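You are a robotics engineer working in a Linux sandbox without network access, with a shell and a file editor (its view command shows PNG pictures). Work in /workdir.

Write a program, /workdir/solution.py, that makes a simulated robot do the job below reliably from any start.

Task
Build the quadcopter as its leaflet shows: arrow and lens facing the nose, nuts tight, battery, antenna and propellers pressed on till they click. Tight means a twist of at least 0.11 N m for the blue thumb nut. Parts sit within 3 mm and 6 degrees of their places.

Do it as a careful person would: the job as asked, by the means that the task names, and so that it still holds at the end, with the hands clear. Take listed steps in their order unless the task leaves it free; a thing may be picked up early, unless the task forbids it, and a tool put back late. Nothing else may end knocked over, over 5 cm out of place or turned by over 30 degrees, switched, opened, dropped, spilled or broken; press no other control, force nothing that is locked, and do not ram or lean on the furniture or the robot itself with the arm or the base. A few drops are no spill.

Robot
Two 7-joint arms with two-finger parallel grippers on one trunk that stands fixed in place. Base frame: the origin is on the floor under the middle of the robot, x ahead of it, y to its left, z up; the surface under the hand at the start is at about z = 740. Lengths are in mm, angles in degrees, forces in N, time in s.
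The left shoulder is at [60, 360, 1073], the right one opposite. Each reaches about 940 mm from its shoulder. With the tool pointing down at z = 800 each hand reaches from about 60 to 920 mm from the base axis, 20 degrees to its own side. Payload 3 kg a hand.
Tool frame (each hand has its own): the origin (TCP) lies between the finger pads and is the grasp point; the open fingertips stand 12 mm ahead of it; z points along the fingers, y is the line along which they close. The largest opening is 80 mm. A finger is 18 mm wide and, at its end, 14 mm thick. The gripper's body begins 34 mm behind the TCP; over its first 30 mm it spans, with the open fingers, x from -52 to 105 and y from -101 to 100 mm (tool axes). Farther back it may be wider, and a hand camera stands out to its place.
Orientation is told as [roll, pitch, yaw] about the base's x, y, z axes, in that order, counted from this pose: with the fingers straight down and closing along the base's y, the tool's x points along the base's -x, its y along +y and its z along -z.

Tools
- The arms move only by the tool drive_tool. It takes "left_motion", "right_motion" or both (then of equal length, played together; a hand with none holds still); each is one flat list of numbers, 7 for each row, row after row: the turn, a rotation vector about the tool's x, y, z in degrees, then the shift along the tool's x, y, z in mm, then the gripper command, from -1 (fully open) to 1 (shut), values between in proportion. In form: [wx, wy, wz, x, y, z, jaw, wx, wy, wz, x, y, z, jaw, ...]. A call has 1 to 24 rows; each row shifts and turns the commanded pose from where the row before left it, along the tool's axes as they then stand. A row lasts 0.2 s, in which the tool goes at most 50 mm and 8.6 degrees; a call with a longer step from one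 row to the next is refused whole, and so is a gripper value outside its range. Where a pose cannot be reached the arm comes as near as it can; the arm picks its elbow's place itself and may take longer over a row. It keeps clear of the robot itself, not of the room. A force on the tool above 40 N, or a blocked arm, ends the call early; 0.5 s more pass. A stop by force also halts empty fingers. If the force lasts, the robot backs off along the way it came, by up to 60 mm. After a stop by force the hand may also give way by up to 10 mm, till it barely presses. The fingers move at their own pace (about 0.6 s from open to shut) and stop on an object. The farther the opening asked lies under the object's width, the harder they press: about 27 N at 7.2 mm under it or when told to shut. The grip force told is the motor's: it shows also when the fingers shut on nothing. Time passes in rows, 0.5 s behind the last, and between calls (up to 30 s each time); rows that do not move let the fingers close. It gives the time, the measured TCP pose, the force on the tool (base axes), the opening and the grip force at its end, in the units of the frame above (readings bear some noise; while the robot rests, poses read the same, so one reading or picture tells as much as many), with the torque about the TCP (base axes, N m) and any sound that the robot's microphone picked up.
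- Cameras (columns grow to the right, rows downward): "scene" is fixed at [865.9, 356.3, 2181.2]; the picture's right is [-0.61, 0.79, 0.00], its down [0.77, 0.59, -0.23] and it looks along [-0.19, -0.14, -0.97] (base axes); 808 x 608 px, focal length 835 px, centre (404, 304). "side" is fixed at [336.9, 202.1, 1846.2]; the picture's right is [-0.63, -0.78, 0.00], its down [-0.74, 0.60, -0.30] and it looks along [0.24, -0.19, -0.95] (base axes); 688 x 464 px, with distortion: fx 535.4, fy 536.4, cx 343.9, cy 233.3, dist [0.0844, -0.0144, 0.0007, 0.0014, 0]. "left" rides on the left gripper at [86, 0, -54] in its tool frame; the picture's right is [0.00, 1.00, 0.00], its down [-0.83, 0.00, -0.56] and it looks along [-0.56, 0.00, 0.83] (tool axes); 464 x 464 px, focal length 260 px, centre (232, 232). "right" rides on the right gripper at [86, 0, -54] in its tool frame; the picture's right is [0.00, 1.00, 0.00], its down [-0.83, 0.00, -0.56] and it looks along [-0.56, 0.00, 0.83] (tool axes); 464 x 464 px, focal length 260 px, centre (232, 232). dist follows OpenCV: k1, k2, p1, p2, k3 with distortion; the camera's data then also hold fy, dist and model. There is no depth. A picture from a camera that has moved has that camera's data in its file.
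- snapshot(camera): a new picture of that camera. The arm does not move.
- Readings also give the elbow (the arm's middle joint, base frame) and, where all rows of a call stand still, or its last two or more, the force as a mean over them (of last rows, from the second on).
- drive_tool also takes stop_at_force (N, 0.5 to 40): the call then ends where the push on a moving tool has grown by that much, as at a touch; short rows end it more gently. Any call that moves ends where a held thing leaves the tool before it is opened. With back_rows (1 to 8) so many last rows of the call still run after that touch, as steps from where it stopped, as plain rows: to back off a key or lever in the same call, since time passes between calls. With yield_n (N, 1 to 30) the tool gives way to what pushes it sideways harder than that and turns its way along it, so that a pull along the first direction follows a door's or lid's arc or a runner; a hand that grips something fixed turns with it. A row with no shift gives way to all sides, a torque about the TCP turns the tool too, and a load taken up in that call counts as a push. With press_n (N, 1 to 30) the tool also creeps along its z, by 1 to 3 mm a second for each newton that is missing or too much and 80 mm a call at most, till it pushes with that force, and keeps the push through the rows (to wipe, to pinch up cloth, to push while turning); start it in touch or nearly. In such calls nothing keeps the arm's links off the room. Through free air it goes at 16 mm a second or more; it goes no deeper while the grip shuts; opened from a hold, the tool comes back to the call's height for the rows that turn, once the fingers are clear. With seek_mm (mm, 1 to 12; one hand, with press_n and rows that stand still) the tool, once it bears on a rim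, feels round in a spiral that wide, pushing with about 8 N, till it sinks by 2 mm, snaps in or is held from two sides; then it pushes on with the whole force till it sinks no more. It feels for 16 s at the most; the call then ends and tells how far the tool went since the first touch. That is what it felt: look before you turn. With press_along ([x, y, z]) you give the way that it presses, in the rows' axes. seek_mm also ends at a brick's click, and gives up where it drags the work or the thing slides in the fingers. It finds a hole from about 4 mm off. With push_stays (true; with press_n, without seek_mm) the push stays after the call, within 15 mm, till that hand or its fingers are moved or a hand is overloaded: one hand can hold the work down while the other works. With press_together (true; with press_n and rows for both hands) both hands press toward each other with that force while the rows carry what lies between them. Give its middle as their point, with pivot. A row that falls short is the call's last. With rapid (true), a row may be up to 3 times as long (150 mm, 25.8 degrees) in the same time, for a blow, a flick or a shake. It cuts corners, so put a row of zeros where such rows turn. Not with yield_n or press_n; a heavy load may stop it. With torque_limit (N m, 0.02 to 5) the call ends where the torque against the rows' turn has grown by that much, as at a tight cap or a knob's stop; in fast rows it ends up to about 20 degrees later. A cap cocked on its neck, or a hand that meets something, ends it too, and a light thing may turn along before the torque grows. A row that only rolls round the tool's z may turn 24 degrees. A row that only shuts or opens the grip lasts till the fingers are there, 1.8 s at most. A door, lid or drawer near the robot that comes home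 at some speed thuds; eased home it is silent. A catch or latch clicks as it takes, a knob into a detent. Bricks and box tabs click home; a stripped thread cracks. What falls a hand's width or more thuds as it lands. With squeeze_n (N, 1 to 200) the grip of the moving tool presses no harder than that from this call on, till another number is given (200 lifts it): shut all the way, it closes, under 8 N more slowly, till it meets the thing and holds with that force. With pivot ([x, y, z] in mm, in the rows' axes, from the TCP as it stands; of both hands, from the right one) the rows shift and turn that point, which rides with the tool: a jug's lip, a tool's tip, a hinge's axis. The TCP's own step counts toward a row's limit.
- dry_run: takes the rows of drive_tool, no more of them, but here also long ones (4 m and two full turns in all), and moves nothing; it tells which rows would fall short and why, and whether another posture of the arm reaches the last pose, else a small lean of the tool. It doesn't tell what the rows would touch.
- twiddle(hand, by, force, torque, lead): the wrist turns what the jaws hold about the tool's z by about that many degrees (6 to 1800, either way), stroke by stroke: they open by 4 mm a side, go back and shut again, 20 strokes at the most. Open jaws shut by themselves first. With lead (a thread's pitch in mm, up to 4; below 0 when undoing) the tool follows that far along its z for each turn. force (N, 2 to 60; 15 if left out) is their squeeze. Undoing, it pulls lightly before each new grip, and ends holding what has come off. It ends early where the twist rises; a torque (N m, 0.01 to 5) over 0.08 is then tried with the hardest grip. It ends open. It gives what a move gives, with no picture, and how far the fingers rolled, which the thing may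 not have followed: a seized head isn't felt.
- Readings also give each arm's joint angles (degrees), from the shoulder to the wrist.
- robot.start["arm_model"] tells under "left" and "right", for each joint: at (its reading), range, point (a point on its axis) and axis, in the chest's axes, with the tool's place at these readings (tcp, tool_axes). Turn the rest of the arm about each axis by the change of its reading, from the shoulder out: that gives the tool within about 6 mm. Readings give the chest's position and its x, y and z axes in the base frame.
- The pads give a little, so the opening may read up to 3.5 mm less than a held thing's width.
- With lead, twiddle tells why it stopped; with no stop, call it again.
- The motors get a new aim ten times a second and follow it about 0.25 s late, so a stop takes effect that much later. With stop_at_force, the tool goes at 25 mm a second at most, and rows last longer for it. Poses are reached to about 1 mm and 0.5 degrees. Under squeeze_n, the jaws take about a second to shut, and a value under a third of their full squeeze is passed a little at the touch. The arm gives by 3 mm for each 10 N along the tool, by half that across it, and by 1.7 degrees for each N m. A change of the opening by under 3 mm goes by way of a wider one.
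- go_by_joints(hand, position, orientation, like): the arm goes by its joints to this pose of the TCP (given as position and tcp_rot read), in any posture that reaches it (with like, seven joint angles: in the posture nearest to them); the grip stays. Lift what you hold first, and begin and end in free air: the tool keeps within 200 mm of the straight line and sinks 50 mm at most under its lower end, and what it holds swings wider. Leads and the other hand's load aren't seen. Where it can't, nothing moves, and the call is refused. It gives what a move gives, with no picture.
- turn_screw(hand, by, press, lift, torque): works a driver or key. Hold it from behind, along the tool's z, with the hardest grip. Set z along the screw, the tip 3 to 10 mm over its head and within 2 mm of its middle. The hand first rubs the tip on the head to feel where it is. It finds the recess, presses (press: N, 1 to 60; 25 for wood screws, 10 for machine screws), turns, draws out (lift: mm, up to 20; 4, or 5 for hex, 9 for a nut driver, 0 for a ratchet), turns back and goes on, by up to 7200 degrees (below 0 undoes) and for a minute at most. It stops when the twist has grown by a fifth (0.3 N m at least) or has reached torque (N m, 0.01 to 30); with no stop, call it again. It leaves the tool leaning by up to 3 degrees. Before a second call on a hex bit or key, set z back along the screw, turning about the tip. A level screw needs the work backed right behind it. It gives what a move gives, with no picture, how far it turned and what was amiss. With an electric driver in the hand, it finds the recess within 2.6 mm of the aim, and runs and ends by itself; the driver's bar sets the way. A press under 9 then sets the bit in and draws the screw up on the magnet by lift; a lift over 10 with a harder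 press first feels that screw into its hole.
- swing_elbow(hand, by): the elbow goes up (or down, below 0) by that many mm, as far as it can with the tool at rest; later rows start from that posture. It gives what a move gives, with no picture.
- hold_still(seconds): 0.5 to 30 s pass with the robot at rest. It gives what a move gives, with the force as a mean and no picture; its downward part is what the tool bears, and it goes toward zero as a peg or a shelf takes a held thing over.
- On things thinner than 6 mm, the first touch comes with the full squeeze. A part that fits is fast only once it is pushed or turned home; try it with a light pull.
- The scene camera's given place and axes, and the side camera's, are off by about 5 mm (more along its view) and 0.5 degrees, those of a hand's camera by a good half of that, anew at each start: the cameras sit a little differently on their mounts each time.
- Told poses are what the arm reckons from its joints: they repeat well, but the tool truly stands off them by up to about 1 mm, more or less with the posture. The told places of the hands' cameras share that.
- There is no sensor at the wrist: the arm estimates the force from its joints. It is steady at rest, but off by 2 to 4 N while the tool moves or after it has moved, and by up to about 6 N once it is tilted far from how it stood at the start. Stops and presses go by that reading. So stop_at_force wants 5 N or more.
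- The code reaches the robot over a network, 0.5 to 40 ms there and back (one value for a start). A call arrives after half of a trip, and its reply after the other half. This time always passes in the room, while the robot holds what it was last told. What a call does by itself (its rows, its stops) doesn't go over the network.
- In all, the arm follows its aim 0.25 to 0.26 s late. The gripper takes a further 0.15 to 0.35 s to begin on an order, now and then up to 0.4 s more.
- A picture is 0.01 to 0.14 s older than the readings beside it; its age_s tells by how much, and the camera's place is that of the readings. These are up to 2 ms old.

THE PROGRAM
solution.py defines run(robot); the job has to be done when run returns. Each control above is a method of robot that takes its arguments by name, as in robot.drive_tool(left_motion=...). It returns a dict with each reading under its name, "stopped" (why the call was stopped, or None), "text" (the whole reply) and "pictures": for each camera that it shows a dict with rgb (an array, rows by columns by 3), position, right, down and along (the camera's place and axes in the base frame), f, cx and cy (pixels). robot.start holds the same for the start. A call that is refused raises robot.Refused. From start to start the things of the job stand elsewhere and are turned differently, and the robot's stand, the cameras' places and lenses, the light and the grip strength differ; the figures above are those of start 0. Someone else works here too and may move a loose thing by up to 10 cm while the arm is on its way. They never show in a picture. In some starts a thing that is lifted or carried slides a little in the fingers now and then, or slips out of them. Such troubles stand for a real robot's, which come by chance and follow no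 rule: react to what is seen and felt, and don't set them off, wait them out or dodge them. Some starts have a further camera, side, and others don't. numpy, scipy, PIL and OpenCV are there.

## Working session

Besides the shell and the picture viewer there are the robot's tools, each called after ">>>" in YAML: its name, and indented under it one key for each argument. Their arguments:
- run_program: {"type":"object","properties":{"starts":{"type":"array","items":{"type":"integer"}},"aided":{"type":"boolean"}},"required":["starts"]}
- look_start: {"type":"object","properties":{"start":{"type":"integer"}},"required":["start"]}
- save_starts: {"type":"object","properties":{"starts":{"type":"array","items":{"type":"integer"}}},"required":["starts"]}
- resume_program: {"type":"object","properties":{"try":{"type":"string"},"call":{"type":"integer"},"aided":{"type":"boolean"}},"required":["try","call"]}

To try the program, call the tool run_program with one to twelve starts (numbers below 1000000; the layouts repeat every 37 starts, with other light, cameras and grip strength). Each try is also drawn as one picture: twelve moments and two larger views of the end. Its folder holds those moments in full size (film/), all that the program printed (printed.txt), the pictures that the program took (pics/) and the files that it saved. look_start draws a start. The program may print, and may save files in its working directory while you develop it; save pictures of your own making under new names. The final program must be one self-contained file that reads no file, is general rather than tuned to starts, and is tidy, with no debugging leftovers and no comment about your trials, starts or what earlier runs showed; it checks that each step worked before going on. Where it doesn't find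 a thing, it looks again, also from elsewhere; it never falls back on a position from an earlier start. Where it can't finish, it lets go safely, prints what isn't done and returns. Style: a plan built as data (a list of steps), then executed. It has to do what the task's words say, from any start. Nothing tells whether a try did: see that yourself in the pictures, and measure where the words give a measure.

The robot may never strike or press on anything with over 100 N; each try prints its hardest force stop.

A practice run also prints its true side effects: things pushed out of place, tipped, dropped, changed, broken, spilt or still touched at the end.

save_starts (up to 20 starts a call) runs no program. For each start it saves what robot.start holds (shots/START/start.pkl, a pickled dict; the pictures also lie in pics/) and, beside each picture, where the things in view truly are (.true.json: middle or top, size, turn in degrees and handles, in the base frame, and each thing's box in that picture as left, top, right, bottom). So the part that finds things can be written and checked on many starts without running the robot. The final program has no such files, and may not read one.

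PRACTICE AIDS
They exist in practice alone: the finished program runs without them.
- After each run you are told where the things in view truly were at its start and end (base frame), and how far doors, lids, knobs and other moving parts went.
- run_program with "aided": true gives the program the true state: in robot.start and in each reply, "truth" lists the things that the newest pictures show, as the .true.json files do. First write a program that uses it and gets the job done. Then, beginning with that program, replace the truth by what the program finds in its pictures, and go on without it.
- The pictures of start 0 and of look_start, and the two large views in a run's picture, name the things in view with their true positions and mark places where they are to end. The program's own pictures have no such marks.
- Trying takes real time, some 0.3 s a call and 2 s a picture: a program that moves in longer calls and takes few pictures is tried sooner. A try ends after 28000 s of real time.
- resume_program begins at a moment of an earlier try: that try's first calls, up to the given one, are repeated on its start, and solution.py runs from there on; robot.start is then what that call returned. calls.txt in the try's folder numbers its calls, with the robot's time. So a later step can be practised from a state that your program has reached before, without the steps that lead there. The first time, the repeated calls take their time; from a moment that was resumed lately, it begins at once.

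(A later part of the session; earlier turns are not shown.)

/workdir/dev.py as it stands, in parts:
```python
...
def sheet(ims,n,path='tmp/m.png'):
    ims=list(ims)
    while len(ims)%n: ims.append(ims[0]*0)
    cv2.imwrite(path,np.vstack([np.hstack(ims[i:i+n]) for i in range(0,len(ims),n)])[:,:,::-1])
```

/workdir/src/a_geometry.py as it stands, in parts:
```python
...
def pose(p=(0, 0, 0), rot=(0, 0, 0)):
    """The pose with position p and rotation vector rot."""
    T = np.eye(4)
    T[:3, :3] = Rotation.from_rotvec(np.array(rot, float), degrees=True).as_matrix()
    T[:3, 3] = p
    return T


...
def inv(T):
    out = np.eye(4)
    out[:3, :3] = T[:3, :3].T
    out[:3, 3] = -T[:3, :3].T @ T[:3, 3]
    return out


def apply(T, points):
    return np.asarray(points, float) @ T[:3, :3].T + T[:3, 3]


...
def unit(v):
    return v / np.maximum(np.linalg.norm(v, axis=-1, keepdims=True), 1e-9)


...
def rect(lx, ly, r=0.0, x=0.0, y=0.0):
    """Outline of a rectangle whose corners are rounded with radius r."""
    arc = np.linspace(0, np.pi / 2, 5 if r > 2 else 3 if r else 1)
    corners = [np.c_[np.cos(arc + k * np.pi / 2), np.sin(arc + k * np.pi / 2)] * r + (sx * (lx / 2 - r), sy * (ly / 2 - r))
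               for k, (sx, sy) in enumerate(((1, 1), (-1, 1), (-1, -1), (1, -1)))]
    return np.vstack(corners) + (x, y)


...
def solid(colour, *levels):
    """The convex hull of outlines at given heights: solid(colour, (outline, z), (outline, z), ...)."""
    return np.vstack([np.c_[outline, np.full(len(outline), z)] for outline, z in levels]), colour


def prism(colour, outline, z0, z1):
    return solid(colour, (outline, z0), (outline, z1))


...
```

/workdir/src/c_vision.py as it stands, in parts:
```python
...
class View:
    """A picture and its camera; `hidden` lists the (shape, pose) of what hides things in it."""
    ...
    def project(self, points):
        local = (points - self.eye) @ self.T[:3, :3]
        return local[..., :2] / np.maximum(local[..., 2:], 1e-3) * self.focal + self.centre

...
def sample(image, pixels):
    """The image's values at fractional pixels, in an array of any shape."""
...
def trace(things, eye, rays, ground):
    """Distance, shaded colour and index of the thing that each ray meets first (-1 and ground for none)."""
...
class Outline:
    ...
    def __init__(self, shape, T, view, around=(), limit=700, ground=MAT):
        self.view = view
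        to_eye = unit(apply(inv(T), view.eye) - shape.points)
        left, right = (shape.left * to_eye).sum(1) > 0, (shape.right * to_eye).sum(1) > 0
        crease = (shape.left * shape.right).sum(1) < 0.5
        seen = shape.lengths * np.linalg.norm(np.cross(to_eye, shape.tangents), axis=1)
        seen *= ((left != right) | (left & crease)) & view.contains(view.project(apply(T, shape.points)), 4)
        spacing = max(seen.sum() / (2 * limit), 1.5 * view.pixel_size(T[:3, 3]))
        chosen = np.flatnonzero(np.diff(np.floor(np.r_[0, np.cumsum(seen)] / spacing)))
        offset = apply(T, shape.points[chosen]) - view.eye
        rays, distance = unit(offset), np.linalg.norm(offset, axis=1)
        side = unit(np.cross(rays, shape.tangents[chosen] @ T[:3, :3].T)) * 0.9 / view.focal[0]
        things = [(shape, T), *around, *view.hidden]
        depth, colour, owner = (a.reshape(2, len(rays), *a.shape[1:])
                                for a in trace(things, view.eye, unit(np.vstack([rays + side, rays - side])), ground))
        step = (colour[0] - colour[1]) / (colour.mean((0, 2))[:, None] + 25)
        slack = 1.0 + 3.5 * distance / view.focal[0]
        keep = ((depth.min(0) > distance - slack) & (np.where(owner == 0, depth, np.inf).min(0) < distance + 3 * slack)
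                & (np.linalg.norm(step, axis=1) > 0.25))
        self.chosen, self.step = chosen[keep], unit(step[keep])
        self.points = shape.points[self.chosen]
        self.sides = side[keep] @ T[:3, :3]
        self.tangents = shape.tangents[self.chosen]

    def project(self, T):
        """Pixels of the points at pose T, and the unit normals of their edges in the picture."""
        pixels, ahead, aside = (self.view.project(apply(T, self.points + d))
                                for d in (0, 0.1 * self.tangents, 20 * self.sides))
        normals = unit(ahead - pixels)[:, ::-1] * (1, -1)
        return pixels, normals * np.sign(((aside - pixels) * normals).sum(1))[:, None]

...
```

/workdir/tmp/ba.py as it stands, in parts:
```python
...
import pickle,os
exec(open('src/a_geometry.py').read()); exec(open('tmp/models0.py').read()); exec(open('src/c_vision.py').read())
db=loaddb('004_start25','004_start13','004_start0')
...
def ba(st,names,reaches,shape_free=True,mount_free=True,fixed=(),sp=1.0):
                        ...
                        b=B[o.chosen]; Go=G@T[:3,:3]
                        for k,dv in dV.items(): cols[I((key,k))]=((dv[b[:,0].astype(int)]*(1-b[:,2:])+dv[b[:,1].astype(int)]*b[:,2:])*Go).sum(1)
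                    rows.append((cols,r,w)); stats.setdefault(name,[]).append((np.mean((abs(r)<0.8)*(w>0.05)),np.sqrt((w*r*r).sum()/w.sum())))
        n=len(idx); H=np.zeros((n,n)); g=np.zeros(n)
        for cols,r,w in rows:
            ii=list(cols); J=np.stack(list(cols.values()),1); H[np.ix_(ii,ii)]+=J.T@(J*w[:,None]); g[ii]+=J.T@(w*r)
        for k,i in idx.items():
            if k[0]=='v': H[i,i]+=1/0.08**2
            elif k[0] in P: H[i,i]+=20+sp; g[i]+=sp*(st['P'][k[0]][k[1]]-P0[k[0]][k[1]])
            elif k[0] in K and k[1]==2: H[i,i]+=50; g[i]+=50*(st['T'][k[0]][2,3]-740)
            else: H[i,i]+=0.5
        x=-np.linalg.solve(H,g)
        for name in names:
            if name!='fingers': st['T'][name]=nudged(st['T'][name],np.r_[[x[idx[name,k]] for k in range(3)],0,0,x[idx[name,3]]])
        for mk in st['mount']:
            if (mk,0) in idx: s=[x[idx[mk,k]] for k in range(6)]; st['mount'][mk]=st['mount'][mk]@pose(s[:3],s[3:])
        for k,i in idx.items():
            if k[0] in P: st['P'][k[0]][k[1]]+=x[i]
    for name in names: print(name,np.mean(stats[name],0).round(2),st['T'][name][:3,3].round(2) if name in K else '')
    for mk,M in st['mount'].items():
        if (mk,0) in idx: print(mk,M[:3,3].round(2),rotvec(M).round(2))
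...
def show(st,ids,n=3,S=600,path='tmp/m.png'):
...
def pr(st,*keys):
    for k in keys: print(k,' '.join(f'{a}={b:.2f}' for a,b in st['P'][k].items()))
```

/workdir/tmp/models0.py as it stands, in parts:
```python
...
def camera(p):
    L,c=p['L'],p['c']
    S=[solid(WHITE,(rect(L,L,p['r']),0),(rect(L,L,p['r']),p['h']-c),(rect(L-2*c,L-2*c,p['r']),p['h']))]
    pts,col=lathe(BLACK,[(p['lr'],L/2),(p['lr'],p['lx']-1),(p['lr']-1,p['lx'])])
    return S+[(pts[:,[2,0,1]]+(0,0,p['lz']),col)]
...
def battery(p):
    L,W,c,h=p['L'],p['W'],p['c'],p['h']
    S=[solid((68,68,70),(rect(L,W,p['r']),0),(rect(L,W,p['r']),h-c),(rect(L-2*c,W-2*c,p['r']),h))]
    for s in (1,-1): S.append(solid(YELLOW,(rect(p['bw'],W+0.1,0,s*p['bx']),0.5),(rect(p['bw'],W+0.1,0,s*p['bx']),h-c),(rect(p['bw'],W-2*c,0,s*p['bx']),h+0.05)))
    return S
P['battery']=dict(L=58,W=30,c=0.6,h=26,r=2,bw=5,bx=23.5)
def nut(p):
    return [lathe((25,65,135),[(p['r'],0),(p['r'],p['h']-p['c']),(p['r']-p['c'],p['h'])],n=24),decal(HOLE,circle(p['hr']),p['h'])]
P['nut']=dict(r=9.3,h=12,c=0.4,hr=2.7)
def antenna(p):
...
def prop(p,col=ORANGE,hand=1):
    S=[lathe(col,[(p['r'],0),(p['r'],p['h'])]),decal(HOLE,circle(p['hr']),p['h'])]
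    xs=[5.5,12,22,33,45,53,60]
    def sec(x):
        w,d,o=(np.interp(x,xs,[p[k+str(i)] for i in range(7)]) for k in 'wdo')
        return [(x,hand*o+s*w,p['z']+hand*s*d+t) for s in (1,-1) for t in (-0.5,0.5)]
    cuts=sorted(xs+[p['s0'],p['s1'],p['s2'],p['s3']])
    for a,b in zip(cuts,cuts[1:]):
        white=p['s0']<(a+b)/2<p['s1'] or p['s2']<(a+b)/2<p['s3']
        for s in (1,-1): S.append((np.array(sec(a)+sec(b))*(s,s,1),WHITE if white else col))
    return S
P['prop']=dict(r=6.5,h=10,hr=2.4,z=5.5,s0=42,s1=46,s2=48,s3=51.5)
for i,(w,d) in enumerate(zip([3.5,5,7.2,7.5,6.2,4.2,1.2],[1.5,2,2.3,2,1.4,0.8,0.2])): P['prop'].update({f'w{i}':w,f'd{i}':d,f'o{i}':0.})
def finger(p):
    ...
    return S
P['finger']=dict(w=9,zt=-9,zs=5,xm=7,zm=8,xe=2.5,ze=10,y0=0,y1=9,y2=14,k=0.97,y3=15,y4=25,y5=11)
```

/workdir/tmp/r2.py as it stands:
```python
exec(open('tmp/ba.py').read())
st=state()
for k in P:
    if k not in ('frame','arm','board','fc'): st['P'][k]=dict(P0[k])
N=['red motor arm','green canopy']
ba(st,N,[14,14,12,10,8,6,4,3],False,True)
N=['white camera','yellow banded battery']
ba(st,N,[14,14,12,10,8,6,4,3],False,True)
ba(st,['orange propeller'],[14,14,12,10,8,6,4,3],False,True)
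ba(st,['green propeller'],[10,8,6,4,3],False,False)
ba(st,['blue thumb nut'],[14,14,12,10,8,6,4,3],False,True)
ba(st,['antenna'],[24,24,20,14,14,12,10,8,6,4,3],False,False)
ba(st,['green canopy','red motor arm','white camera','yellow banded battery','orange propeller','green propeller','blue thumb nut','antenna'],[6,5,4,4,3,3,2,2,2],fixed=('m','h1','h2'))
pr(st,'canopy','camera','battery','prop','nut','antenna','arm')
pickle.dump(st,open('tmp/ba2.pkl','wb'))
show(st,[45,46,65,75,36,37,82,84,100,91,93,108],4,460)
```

View /workdir/tmp/m.png

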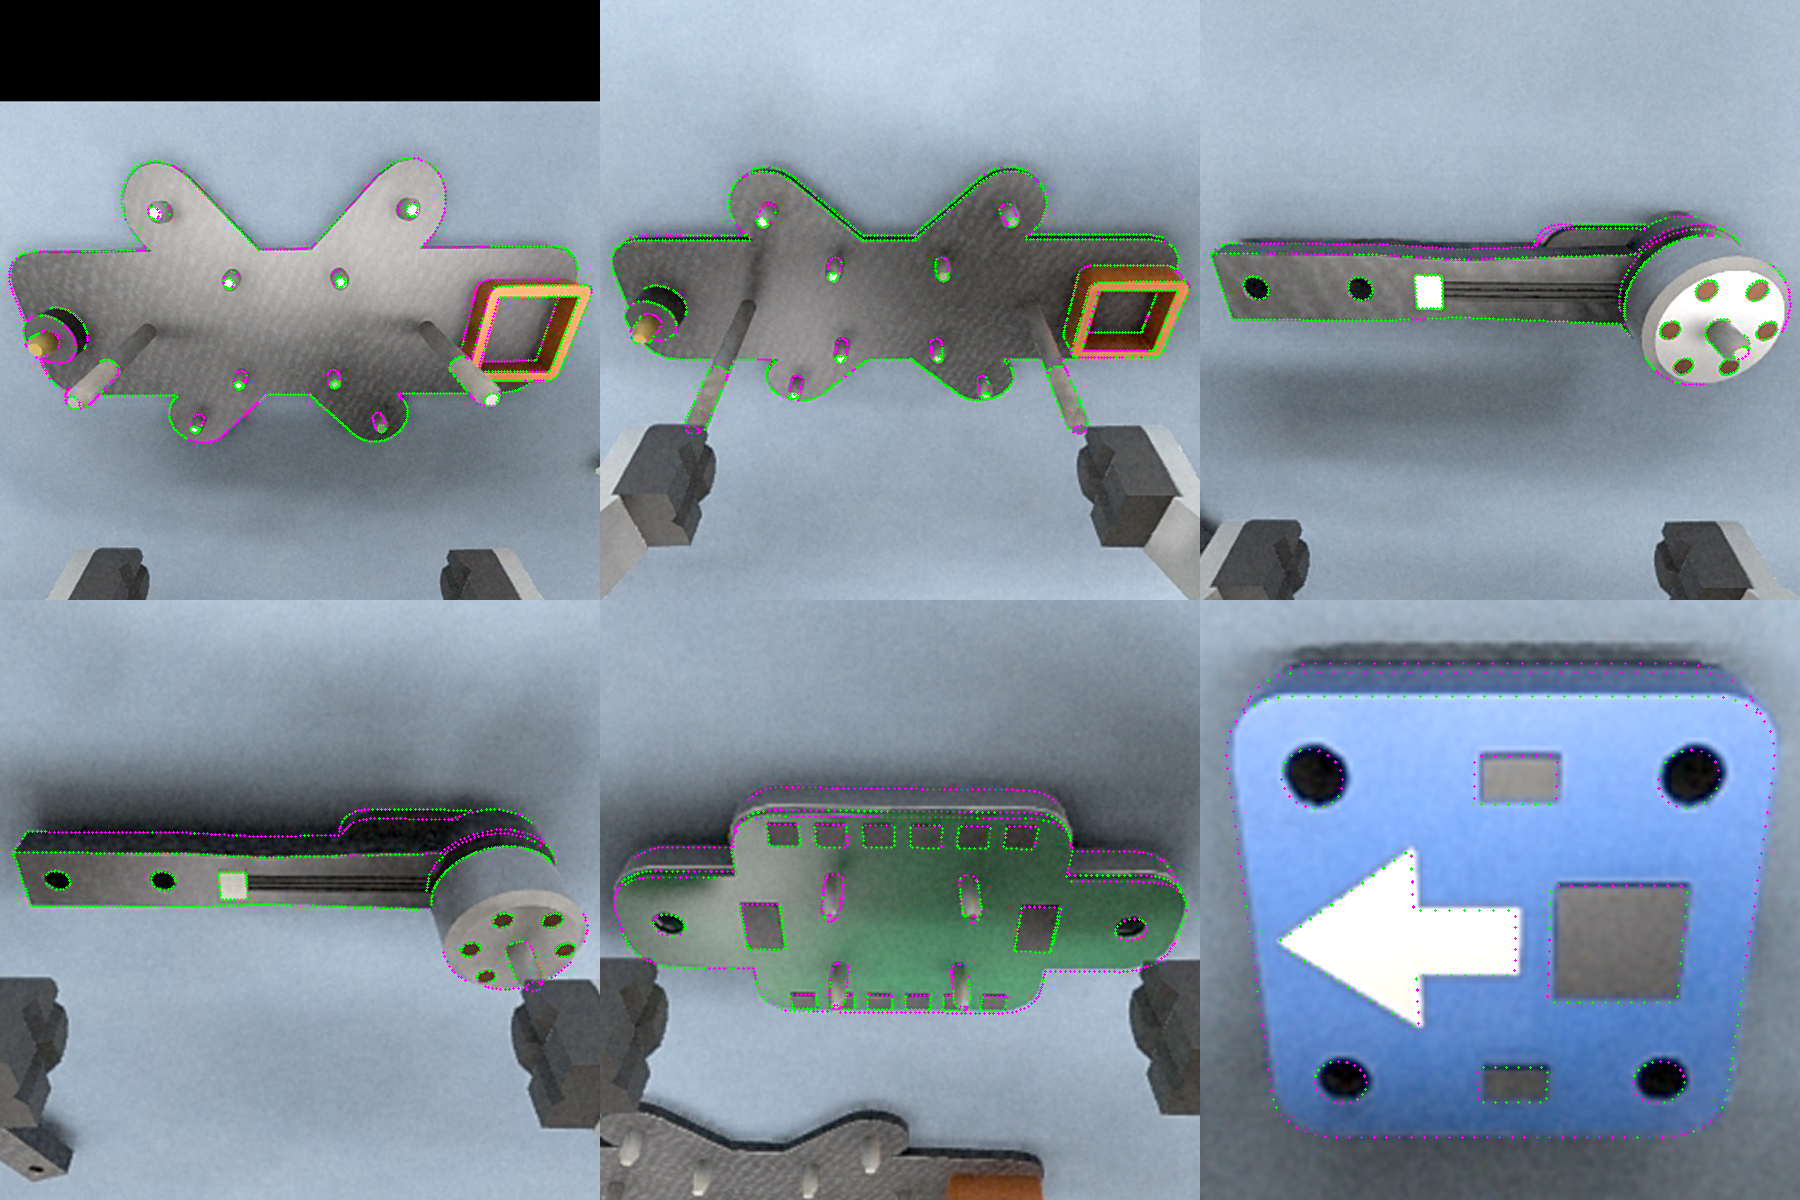

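```bash
cd /workdir; sed -i "s/elif k\[0\] in P: H/elif k[0] in P and isinstance(k[1],str): H/; s/            if k\[0\] in P: st/            if k[0] in P and isinstance(k[1],str): st/" tmp/ba.py
python3 - <<'EOF'
s=open('tmp/r2.py').read()
s=s.replace("ba(st,['orange propeller'],[14,14,12,10,8,6,4,3],False,True)","""for HAND in (1,-1):
    ba(st,['orange propeller'],[10,8,6,4,3],False,True); ba(st,['green propeller'],[10,8,6,4,3],False,False)
HAND=int(sys.argv[1])
ba(st,['orange propeller'],[14,14,12,10,8,6,4,3],False,True)""")
s=s.replace("ba(st,['antenna'],[24,24,20,14,14,12,10,8,6,4,3],False,False)","st['mount']['004_start0','right']=pose((1,0,-3))\nba(st,['antenna'],[24,24,20,14,14,12,10,8,6,4,3],False,False)\nba(st,['antenna','blue thumb nut'],[14,12,10,8,6,4,3],False,True)")
open('tmp/r2.py','w').write(s)
EOF
rm tmp/m.png; python3 tmp/r2.py -1 | tail -37
```

```text
red motor arm [0.78 0.31] [604.41  91.23 740.25]
green canopy [0.66 0.38] [718.19 230.44 739.93]
('004_start13', 'left') [-0.63 -0.94  1.04] [-0.01  0.03 -0.06]
white camera [0.66 0.4 ] [ 616.68 -342.69  739.97]
yellow banded battery [0.6  0.45] [ 552.83 -261.93  740.1 ]
('004_start13', 'right') [-2.39 -1.44 -2.22] [-0.17  0.02  0.23]
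orange propeller [0.38 0.53] [ 602.59 -157.    739.91]
('004_start25', 'right') [ 0.21 -0.49 -1.2 ] [-0.23 -0.   -0.12]
green propeller [0.2  0.62] [ 468.2  -183.35  740.51]
orange propeller [0.22 0.6 ] [ 602.53 -157.01  739.95]
('004_start25', 'right') [ 1.13  0.02 -1.33] [ 0.01 -0.5  -0.19]
green propeller [0.17 0.62] [ 468.   -183.39  740.68]
orange propeller [0.22 0.61] [ 602.39 -157.08  740.03]
('004_start25', 'right') [ 1.15  1.01 -1.76] [ 0.52 -0.55 -0.36]
green propeller [0.17 0.62] [ 467.9  -183.45  740.84]
blue thumb nut [0.71 0.35] [ 571.49 -169.55  740.02]
('004_start0', 'right') [ 0.93  0.96 -7.27] [ 1.88 -0.06  0.1 ]
antenna [0.17 0.68] [431.32 -76.05 741.14]
antenna [0.65 0.43] [431.59 -76.17 740.52]
blue thumb nut [0.73 0.34] [ 571.49 -169.57  739.48]
('004_start0', 'right') [ 1.03 -2.44 -3.18] [-0.   -0.15  0.08]Traceback (most recent call last):
  File "/workdir/tmp/r2.py", line 18, in <module>
    ba(st,['green canopy','red motor arm','white camera','yellow banded battery','orange propeller','green propeller','blue thumb nut','antenna'],[6,5,4,4,3,3,2,2,2],fixed=('m','h1','h2'))
    ~~^^^^^^^^^^^^^^^^^^^^^^^^^^^^^^^^^^^^^^^^^^^^^^^^^^^^^^^^^^^^^^^^^^^^^^^^^^^^^^^^^^^^^^^^^^^^^^^^^^^^^^^^^^^^^^^^^^^^^^^^^^^^^^^^^^^^^^^^^^^^^^^^^^^^^^^^^^^^^^^^^^^^^^^^^^^^^^^^^^^^^^
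  File "<string>", line 40, in ba
ValueError: operands could not be broadcast together with shapes (120,3) (96,3) 
```

```bash
cd /workdir; sed -i "s/5 if r > 2 else 3 if r else 1/5 if r else 1/" src/a_geometry.py
python3 - <<'EOF'
s=open('tmp/r2.py').read()
s=s.replace("""for HAND in (1,-1):
    ba(st,['orange propeller'],[10,8,6,4,3],False,True); ba(st,['green propeller'],[10,8,6,4,3],False,False)
""","").replace("'orange propeller','green propeller','blue thumb nut','antenna'],[6","'blue thumb nut','antenna'],[6")
s=s[:s.index('show(')]+'''
show(st,[45,46,65,75,100,91,93,108],4,450,'tmp/m2.png')
def ortho(i,z,ext,s):
    d=db[i]; v=View(d['cam'],st['mount'][d['run'],d['h']]); T=st['T'][d['name']]
    A,B=np.meshgrid(np.arange(-ext[0],ext[0],1/s),np.arange(ext[1],-ext[1],-1/s))
    im=np.clip(sample(v.image,v.project(apply(T,np.stack([A,B,A*0+z],-1)))).astype(float)**0.7*5.5,0,255).astype('uint8')
    for k in range(-60,ext[0],10): im[::6,int((k+ext[0])*s)]=(255,0,0) if k else (255,255,0)
    for k in range(-10,ext[1],5): im[int((k+ext[1])*s),::6]=(255,0,0) if k else (255,255,0)
    print(i,apply(inv(T),v.eye).round())
    return im
sheet([ortho(i,5.5,(64,12),7) for i in (44,89,36,81,40,85)],2,'tmp/m3.png')
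a,b=cv2.imread('tmp/m2.png'),cv2.imread('tmp/m3.png'); cv2.imwrite('tmp/m.png',np.vstack([a[:,:b.shape[1]],b]))
'''
open('tmp/r2.py','w').write(s)
EOF
python3 tmp/r2.py 1 | tail -22
```

```text
green canopy [0.79 0.27] [718.2  230.44 740.11]
red motor arm [0.79 0.24] [604.37  91.22 740.11]
white camera [0.7  0.29] [ 616.69 -342.74  740.04]
yellow banded battery [0.87 0.24] [ 552.84 -261.94  740.2 ]
blue thumb nut [0.75 0.25] [ 571.5  -169.55  739.99]
antenna [0.79 0.27] [431.63 -76.2  740.07]
('004_start13', 'left') [-0.66 -0.88  1.1 ] [ 0.04  0.04 -0.07]
('004_start13', 'right') [-2.06 -1.51 -0.98] [-0.1  -0.13  0.31]
('004_start0', 'right') [ 1.2  -2.1  -3.59] [ 0.13 -0.27  0.04]
canopy L=107.91 w=25.93 r=9.03 ez=14.82 l=71.68 W=43.90 r2=6.46 bz=14.96 ol=64.86 ow=36.87 il=58.93 iw=30.96 rz=19.79 hr=2.85 s=44.01 cl=3.06 cw=11.98 cx=8.00
camera L=21.76 c=0.64 r=2.20 h=27.34 lr=6.85 lx=18.19 lz=17.96
battery L=58.16 W=30.09 c=0.39 h=25.03 r=2.18 bw=5.22 bx=23.09
prop r=6.50 h=10.00 hr=2.40 z=5.50 s0=42.00 s1=46.00 s2=48.00 s3=51.50 w0=3.50 d0=1.50 o0=0.00 w1=5.00 d1=2.00 o1=0.00 w2=7.20 d2=2.30 o2=0.00 w3=7.50 d3=2.00 o3=0.00 w4=6.20 d4=1.40 o4=0.00 w5=4.20 d5=0.80 o5=0.00 w6=1.20 d6=0.20 o6=0.00
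nut r=9.27 h=11.61 c=0.41 hr=2.61
antenna r0=6.31 z0=11.84 r1=5.94 z1=23.43 r2=2.46 z2=25.83 z3=43.58 r4=7.80 c=1.61 z4=54.39 r5=4.87 z5=57.36
arm z0=4.27 z1=11.97 m=119.73 e=13.82 w0=7.99 xa=50.16 xb=68.59 w1=6.99 w2=8.86 dr=14.93 fl=43.95 fw=23.81 fx=110.77 fz=3.74 br=14.00 bz=16.76 mr=13.96 mz=32.03 mc=2.23 mr2=11.72 shr=2.49 shz=41.08 sht=1.36 wl=6.10 ww=8.15 wx=61.76 wz=13.62 hr=2.78 h1=21.77 h2=45.69 dot=1.93 dotr=9.38
44 [ -0.  -0. 136.]
89 [ -2.  -2. 135.]
36 [-0. 43. 82.]
81 [42.  1. 81.]
40 [ -1. -43.  82.]
85 [-45.  -1.  81.]
```

View /workdir/tmp/m.png

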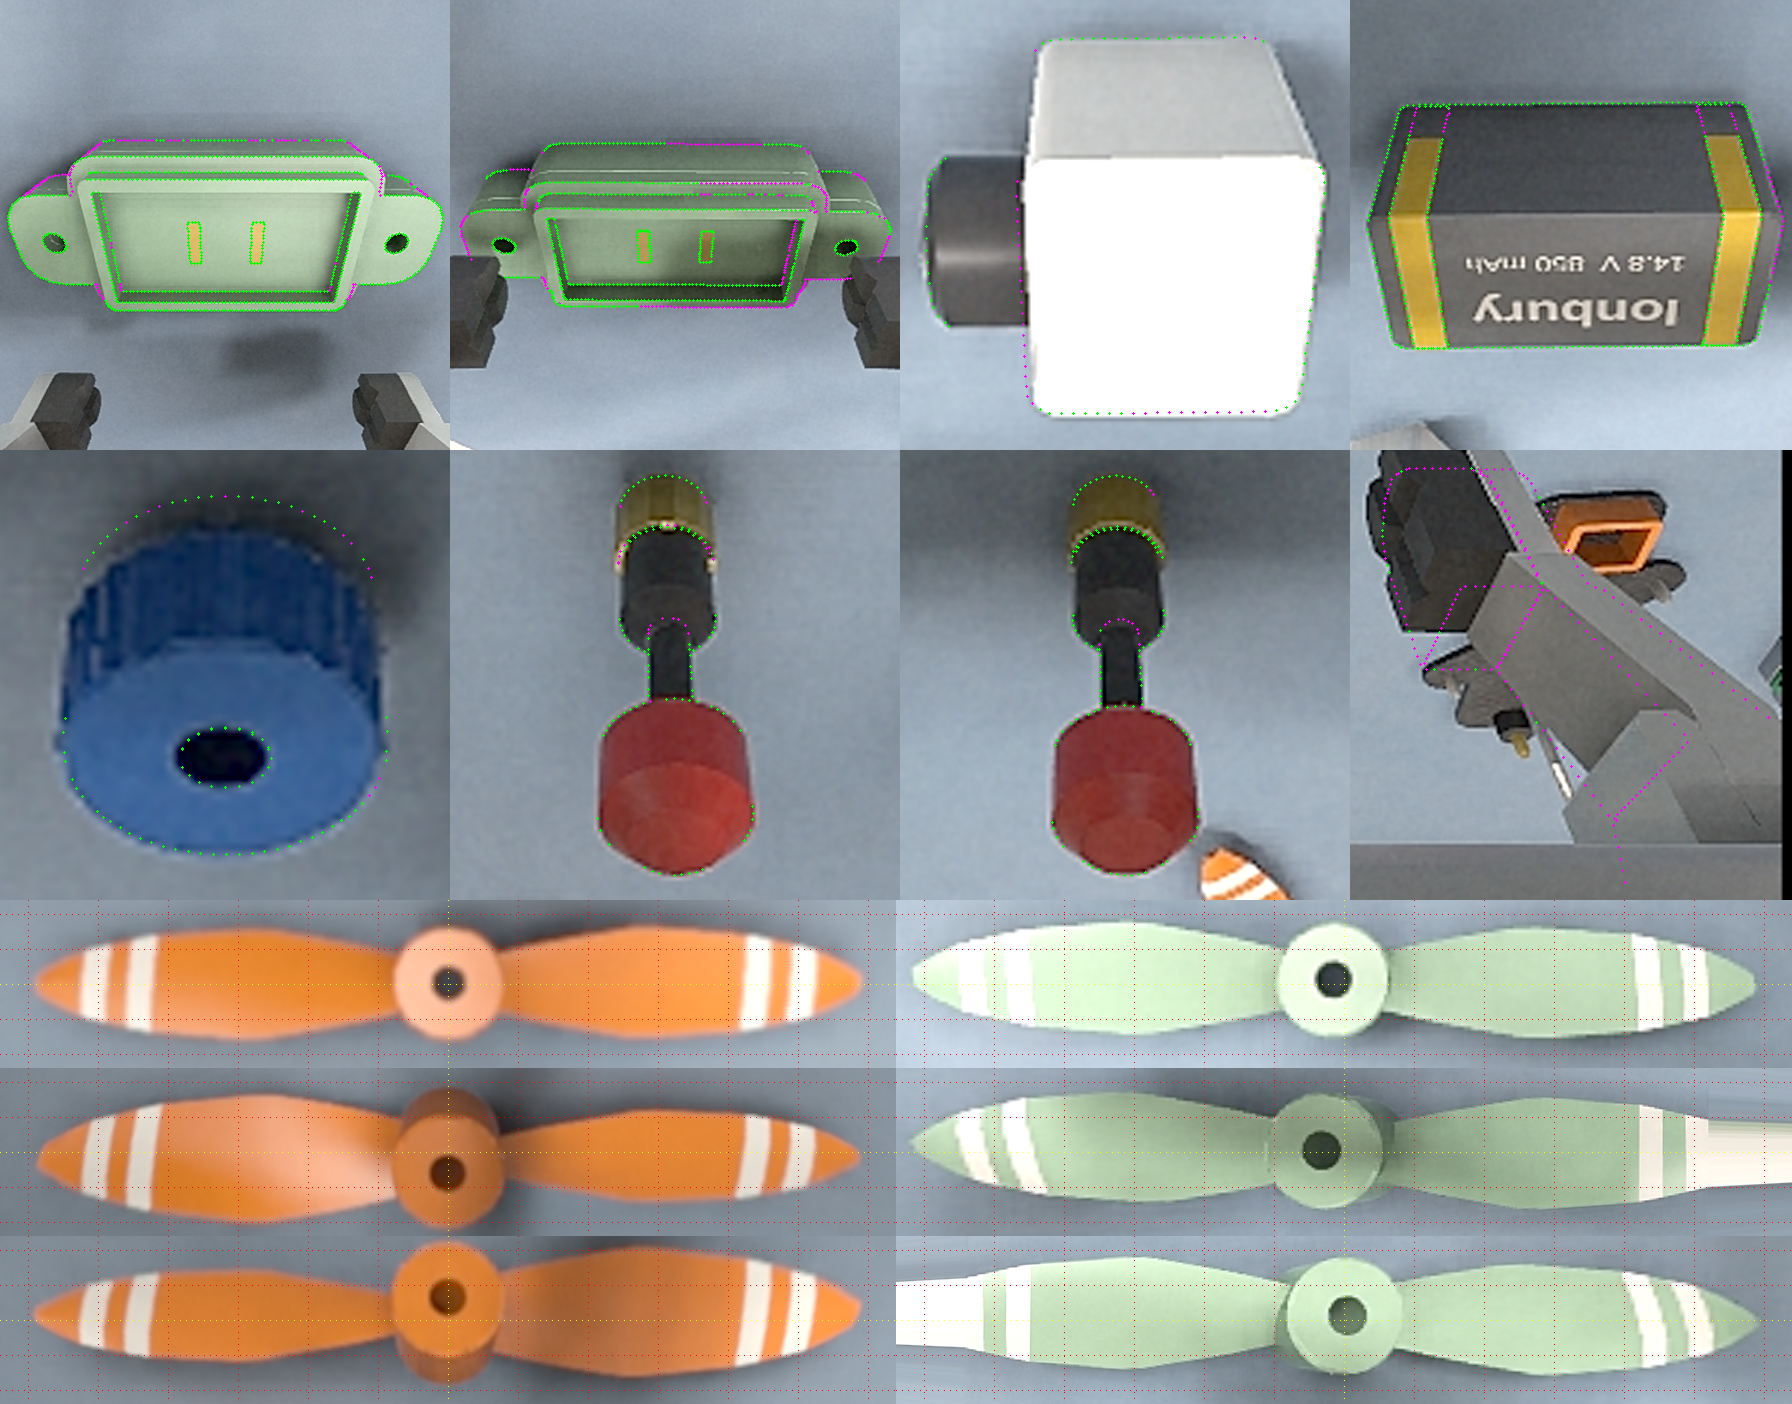

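```bash
cd /workdir; python3 - <<'EOF'
s=open('src/c_vision.py').read()
a=s.index("        depth, colour, owner = (a.reshape"); b=s.index("        self.chosen, self.step")
s=s[:a]+'''        depth, colour, owner = (a.reshape(3, len(rays), *a.shape[1:]) for a in
                                trace(things, view.eye, unit(np.vstack([rays + side, rays - side, rays])), ground))
        step = (colour[0] - colour[1]) / (colour[:2].mean((0, 2))[:, None] + 25)
        covered = (depth[2] < distance - 0.4) | ((owner[:2] > 0) & (depth[:2] < distance - 2)).any(0)
        keep = ~covered & (np.linalg.norm(step, axis=1) > 0.2)
'''+s[b:]
open('src/c_vision.py','w').write(s)
s=open('tmp/models0.py').read()
s=s.replace("P['finger']=dict(w=9,zt=-9,zs=5,xm=7,zm=8,xe=2.5,ze=10,","P['finger']=dict(w=8.7,zt=-4.5,zs=8,xm=7,zm=11,xe=2.5,ze=12.5,")
s=s.replace("xs=[5.5,12,22,33,45,53,60]","xs=[6.5,18,29,41,51,57,59.5]").replace("[3.5,5,7.2,7.5,6.2,4.2,1.2],[1.5,2,2.3,2,1.4,0.8,0.2]","[3,6.3,7.9,7,5,2.5,0.8],[2,3,3,2,1.2,0.5,0.2]").replace("r=6.5,h=10,hr=2.4,z=5.5,s0=42,s1=46,s2=48,s3=51.5","r=7.3,h=10,hr=2.4,z=5.5,s0=42.2,s1=46,s2=49,s3=52.5")
s=s.replace("[(p['r'],0),(p['r'],p['h']-p['c']),(p['r']-p['c'],p['h'])],n=24)","[(p['r'],p['c']),(p['r'],p['h'])],n=24)").replace("r=9.3,h=12,c=0.4","r=9.3,h=12,c=2")
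s=s.replace("(rect(L,L,p['r']),p['h']-c),(rect(L-2*c,L-2*c,p['r']),p['h']))]","(rect(L,L,p['r']),p['h']))]")
s=s.replace("(rect(L,W,p['r']),h-c),(rect(L-2*c,W-2*c,p['r']),h))]","(rect(L,W,p['r']),h))]").replace("S.append(solid(YELLOW,(rect(p['bw'],W+0.1,0,s*p['bx']),0.5),(rect(p['bw'],W+0.1,0,s*p['bx']),h-c),(rect(p['bw'],W-2*c,0,s*p['bx']),h+0.05)))","S.append(prism(YELLOW,rect(p['bw'],W+0.2,0,s*p['bx']),p['c'],h+0.1))").replace("W=30,c=0.6,h=26","W=30,c=7,h=25.2")
open('tmp/models0.py','w').write(s)
EOF
cat > tmp/r3.py <<'EOF'
exec(open('tmp/ba.py').read())
st=pickle.load(open('tmp/ba2.pkl','rb'))
for k in ('finger','prop','nut','battery','camera'): st['P'][k]=dict(P0[k])
st['mount']['004_start25','right']=pose((0.3,-0.6,-1.3))
ba(st,['orange propeller'],[10,8,6,4,3],False,True); ba(st,['green propeller'],[10,8,6,4,3],False,False)
ba(st,list(K),[5,4,3,3,2,2,2,2],fixed=('m','h1','h2'))
full=db
db=[d for d in full if d['name']!='fingers' or (d['h']=='right' and d['w']>10)]
# the fingers show in every picture
for run,h in (('004_start25','left'),('004_start13','left'),('004_start13','right'),('004_start25','right')):
    db+=[dict(d,name='fingers') for d in full if d['run']==run and d['h']==h][1::9]
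ba(st,['fingers'],[10,8,6,5,4,3,2,2],True,False,sp=0.3)
pr(st,*P)
pickle.dump(st,open('tmp/ba3.pkl','wb'))
show(st,[38,82,100,65,108,111,len(db)-1,len(db)-7],4,450)
EOF
python3 tmp/r3.py | tail -30
```

```text
green propeller [0.33 0.54] [ 468.09 -184.35  740.39]
carbon frame [0.73 0.28] [471.4  -33.88 740.48]
silver motor arm [0.78 0.25] [475.4  224.57 740.02]
red motor arm [0.79 0.25] [604.39  91.22 740.13]
green power board [0.75 0.27] [598.55 -54.12 739.61]
blue flight controller [0.72 0.33] [569.29 141.59 740.23]
green canopy [0.81 0.27] [718.19 230.44 740.1 ]
white camera [0.71 0.31] [ 616.7  -342.68  740.06]
yellow banded battery [0.81 0.29] [ 552.86 -261.93  740.26]
blue thumb nut [0.7  0.27] [ 571.47 -169.56  740.01]
antenna [0.79 0.26] [431.63 -76.19 740.05]
orange propeller [0.78 0.3 ] [ 602.4  -157.1   740.11]
green propeller [0.71 0.31] [ 468.25 -184.89  739.96]
('004_start25', 'left') [-0.57  0.18  3.24] [ 0.18  0.11 -0.21]
('004_start25', 'right') [ 0.56 -0.49 -4.4 ] [-0.03 -0.18 -0.19]
('004_start13', 'left') [-0.66 -0.94  1.12] [ 0.02  0.04 -0.07]
('004_start13', 'right') [-2.12 -1.22 -0.62] [ 0.01 -0.11  0.33]
('004_start0', 'right') [ 1.14 -2.1  -3.85] [ 0.12 -0.23  0.15]
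fingers [0.14 0.46] 
frame L=168.41 W=46.04 r=10.13 x0=1.93 t=3.00 lobe=10.93 lobex=46.01 lobe2=11.11 p1=22.03 p2=46.05 pr=1.24 ph=11.05 ptop=1.35 s=44.12 sr=2.51 sr2=2.46 sz=33.09 sh=51.18 stop=1.43 po=28.51 pi=22.52 pz=11.56 px=71.34 cr=7.44 cz=11.17 cx=-71.16 gr=2.98 gz=19.56 gtop=1.30
arm z0=4.23 z1=11.94 m=119.73 e=13.78 w0=7.98 xa=50.19 xb=68.78 w1=6.99 w2=8.88 dr=14.90 fl=43.06 fw=23.78 fx=110.37 fz=3.68 br=13.97 bz=16.59 mr=13.95 mz=31.95 mc=2.23 mr2=11.83 shr=2.47 shz=40.98 sht=1.35 wl=6.10 ww=8.09 wx=61.75 wz=13.58 hr=2.78 h1=21.77 h2=45.69 dot=1.92 dotr=9.39
board t=8.27 L=106.54 w=24.70 r=8.29 l=58.80 W=52.72 r2=7.39 i=0.02 hr=2.95 s=43.97 cl=7.33 cw=12.29 cx=26.00 cz=8.62 ml=5.29 mw=4.80 mp=8.01 my=22.49 mz=8.60 pr=1.60 ph=17.30 pt=0.75 p=11.99
fc t=7.91 L=34.51 r=4.07 b=5.73 L2=34.10 hr=1.95 p=11.98 c=9.22 cx=-8.02 cz=8.20 sl=5.21 sw=3.22 sx=-0.96 sy=12.01 a0=-1.07 aw=2.59 a1=5.91 ah=7.14 a2=15.60
canopy L=107.90 w=25.93 r=9.03 ez=14.82 l=73.60 W=43.90 r2=7.73 bz=14.97 ol=64.89 ow=36.88 il=58.91 iw=30.94 rz=19.80 hr=2.85 s=44.01 cl=3.06 cw=11.97 cx=8.00
camera L=21.61 c=0.50 r=1.97 h=26.77 lr=6.84 lx=18.21 lz=17.95
battery L=57.94 W=29.91 c=8.42 h=24.70 r=2.20 bw=5.24 bx=23.02
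nut r=9.09 h=11.58 c=2.76 hr=2.62
antenna r0=6.33 z0=11.97 r1=5.88 z1=23.68 r2=2.49 z2=26.39 z3=43.65 r4=7.84 c=1.69 z4=54.45 r5=4.93 z5=57.47
prop r=7.92 h=9.12 hr=2.48 z=5.14 s0=43.21 s1=46.68 s2=49.91 s3=53.45 w0=4.13 d0=2.37 o0=0.06 w1=6.52 d1=2.90 o1=0.02 w2=8.05 d2=2.53 o2=0.01 w3=7.18 d3=1.71 o3=-0.01 w4=5.42 d4=1.16 o4=-0.02 w5=3.14 d5=0.68 o5=-0.02 w6=1.50 d6=0.57 o6=-0.09
finger w=8.45 zt=-5.21 zs=7.06 xm=6.60 zm=11.57 xe=2.01 ze=13.14 y0=-0.02 y1=8.96 y2=14.38 k=0.96 y3=15.23 y4=24.59 y5=10.93
```

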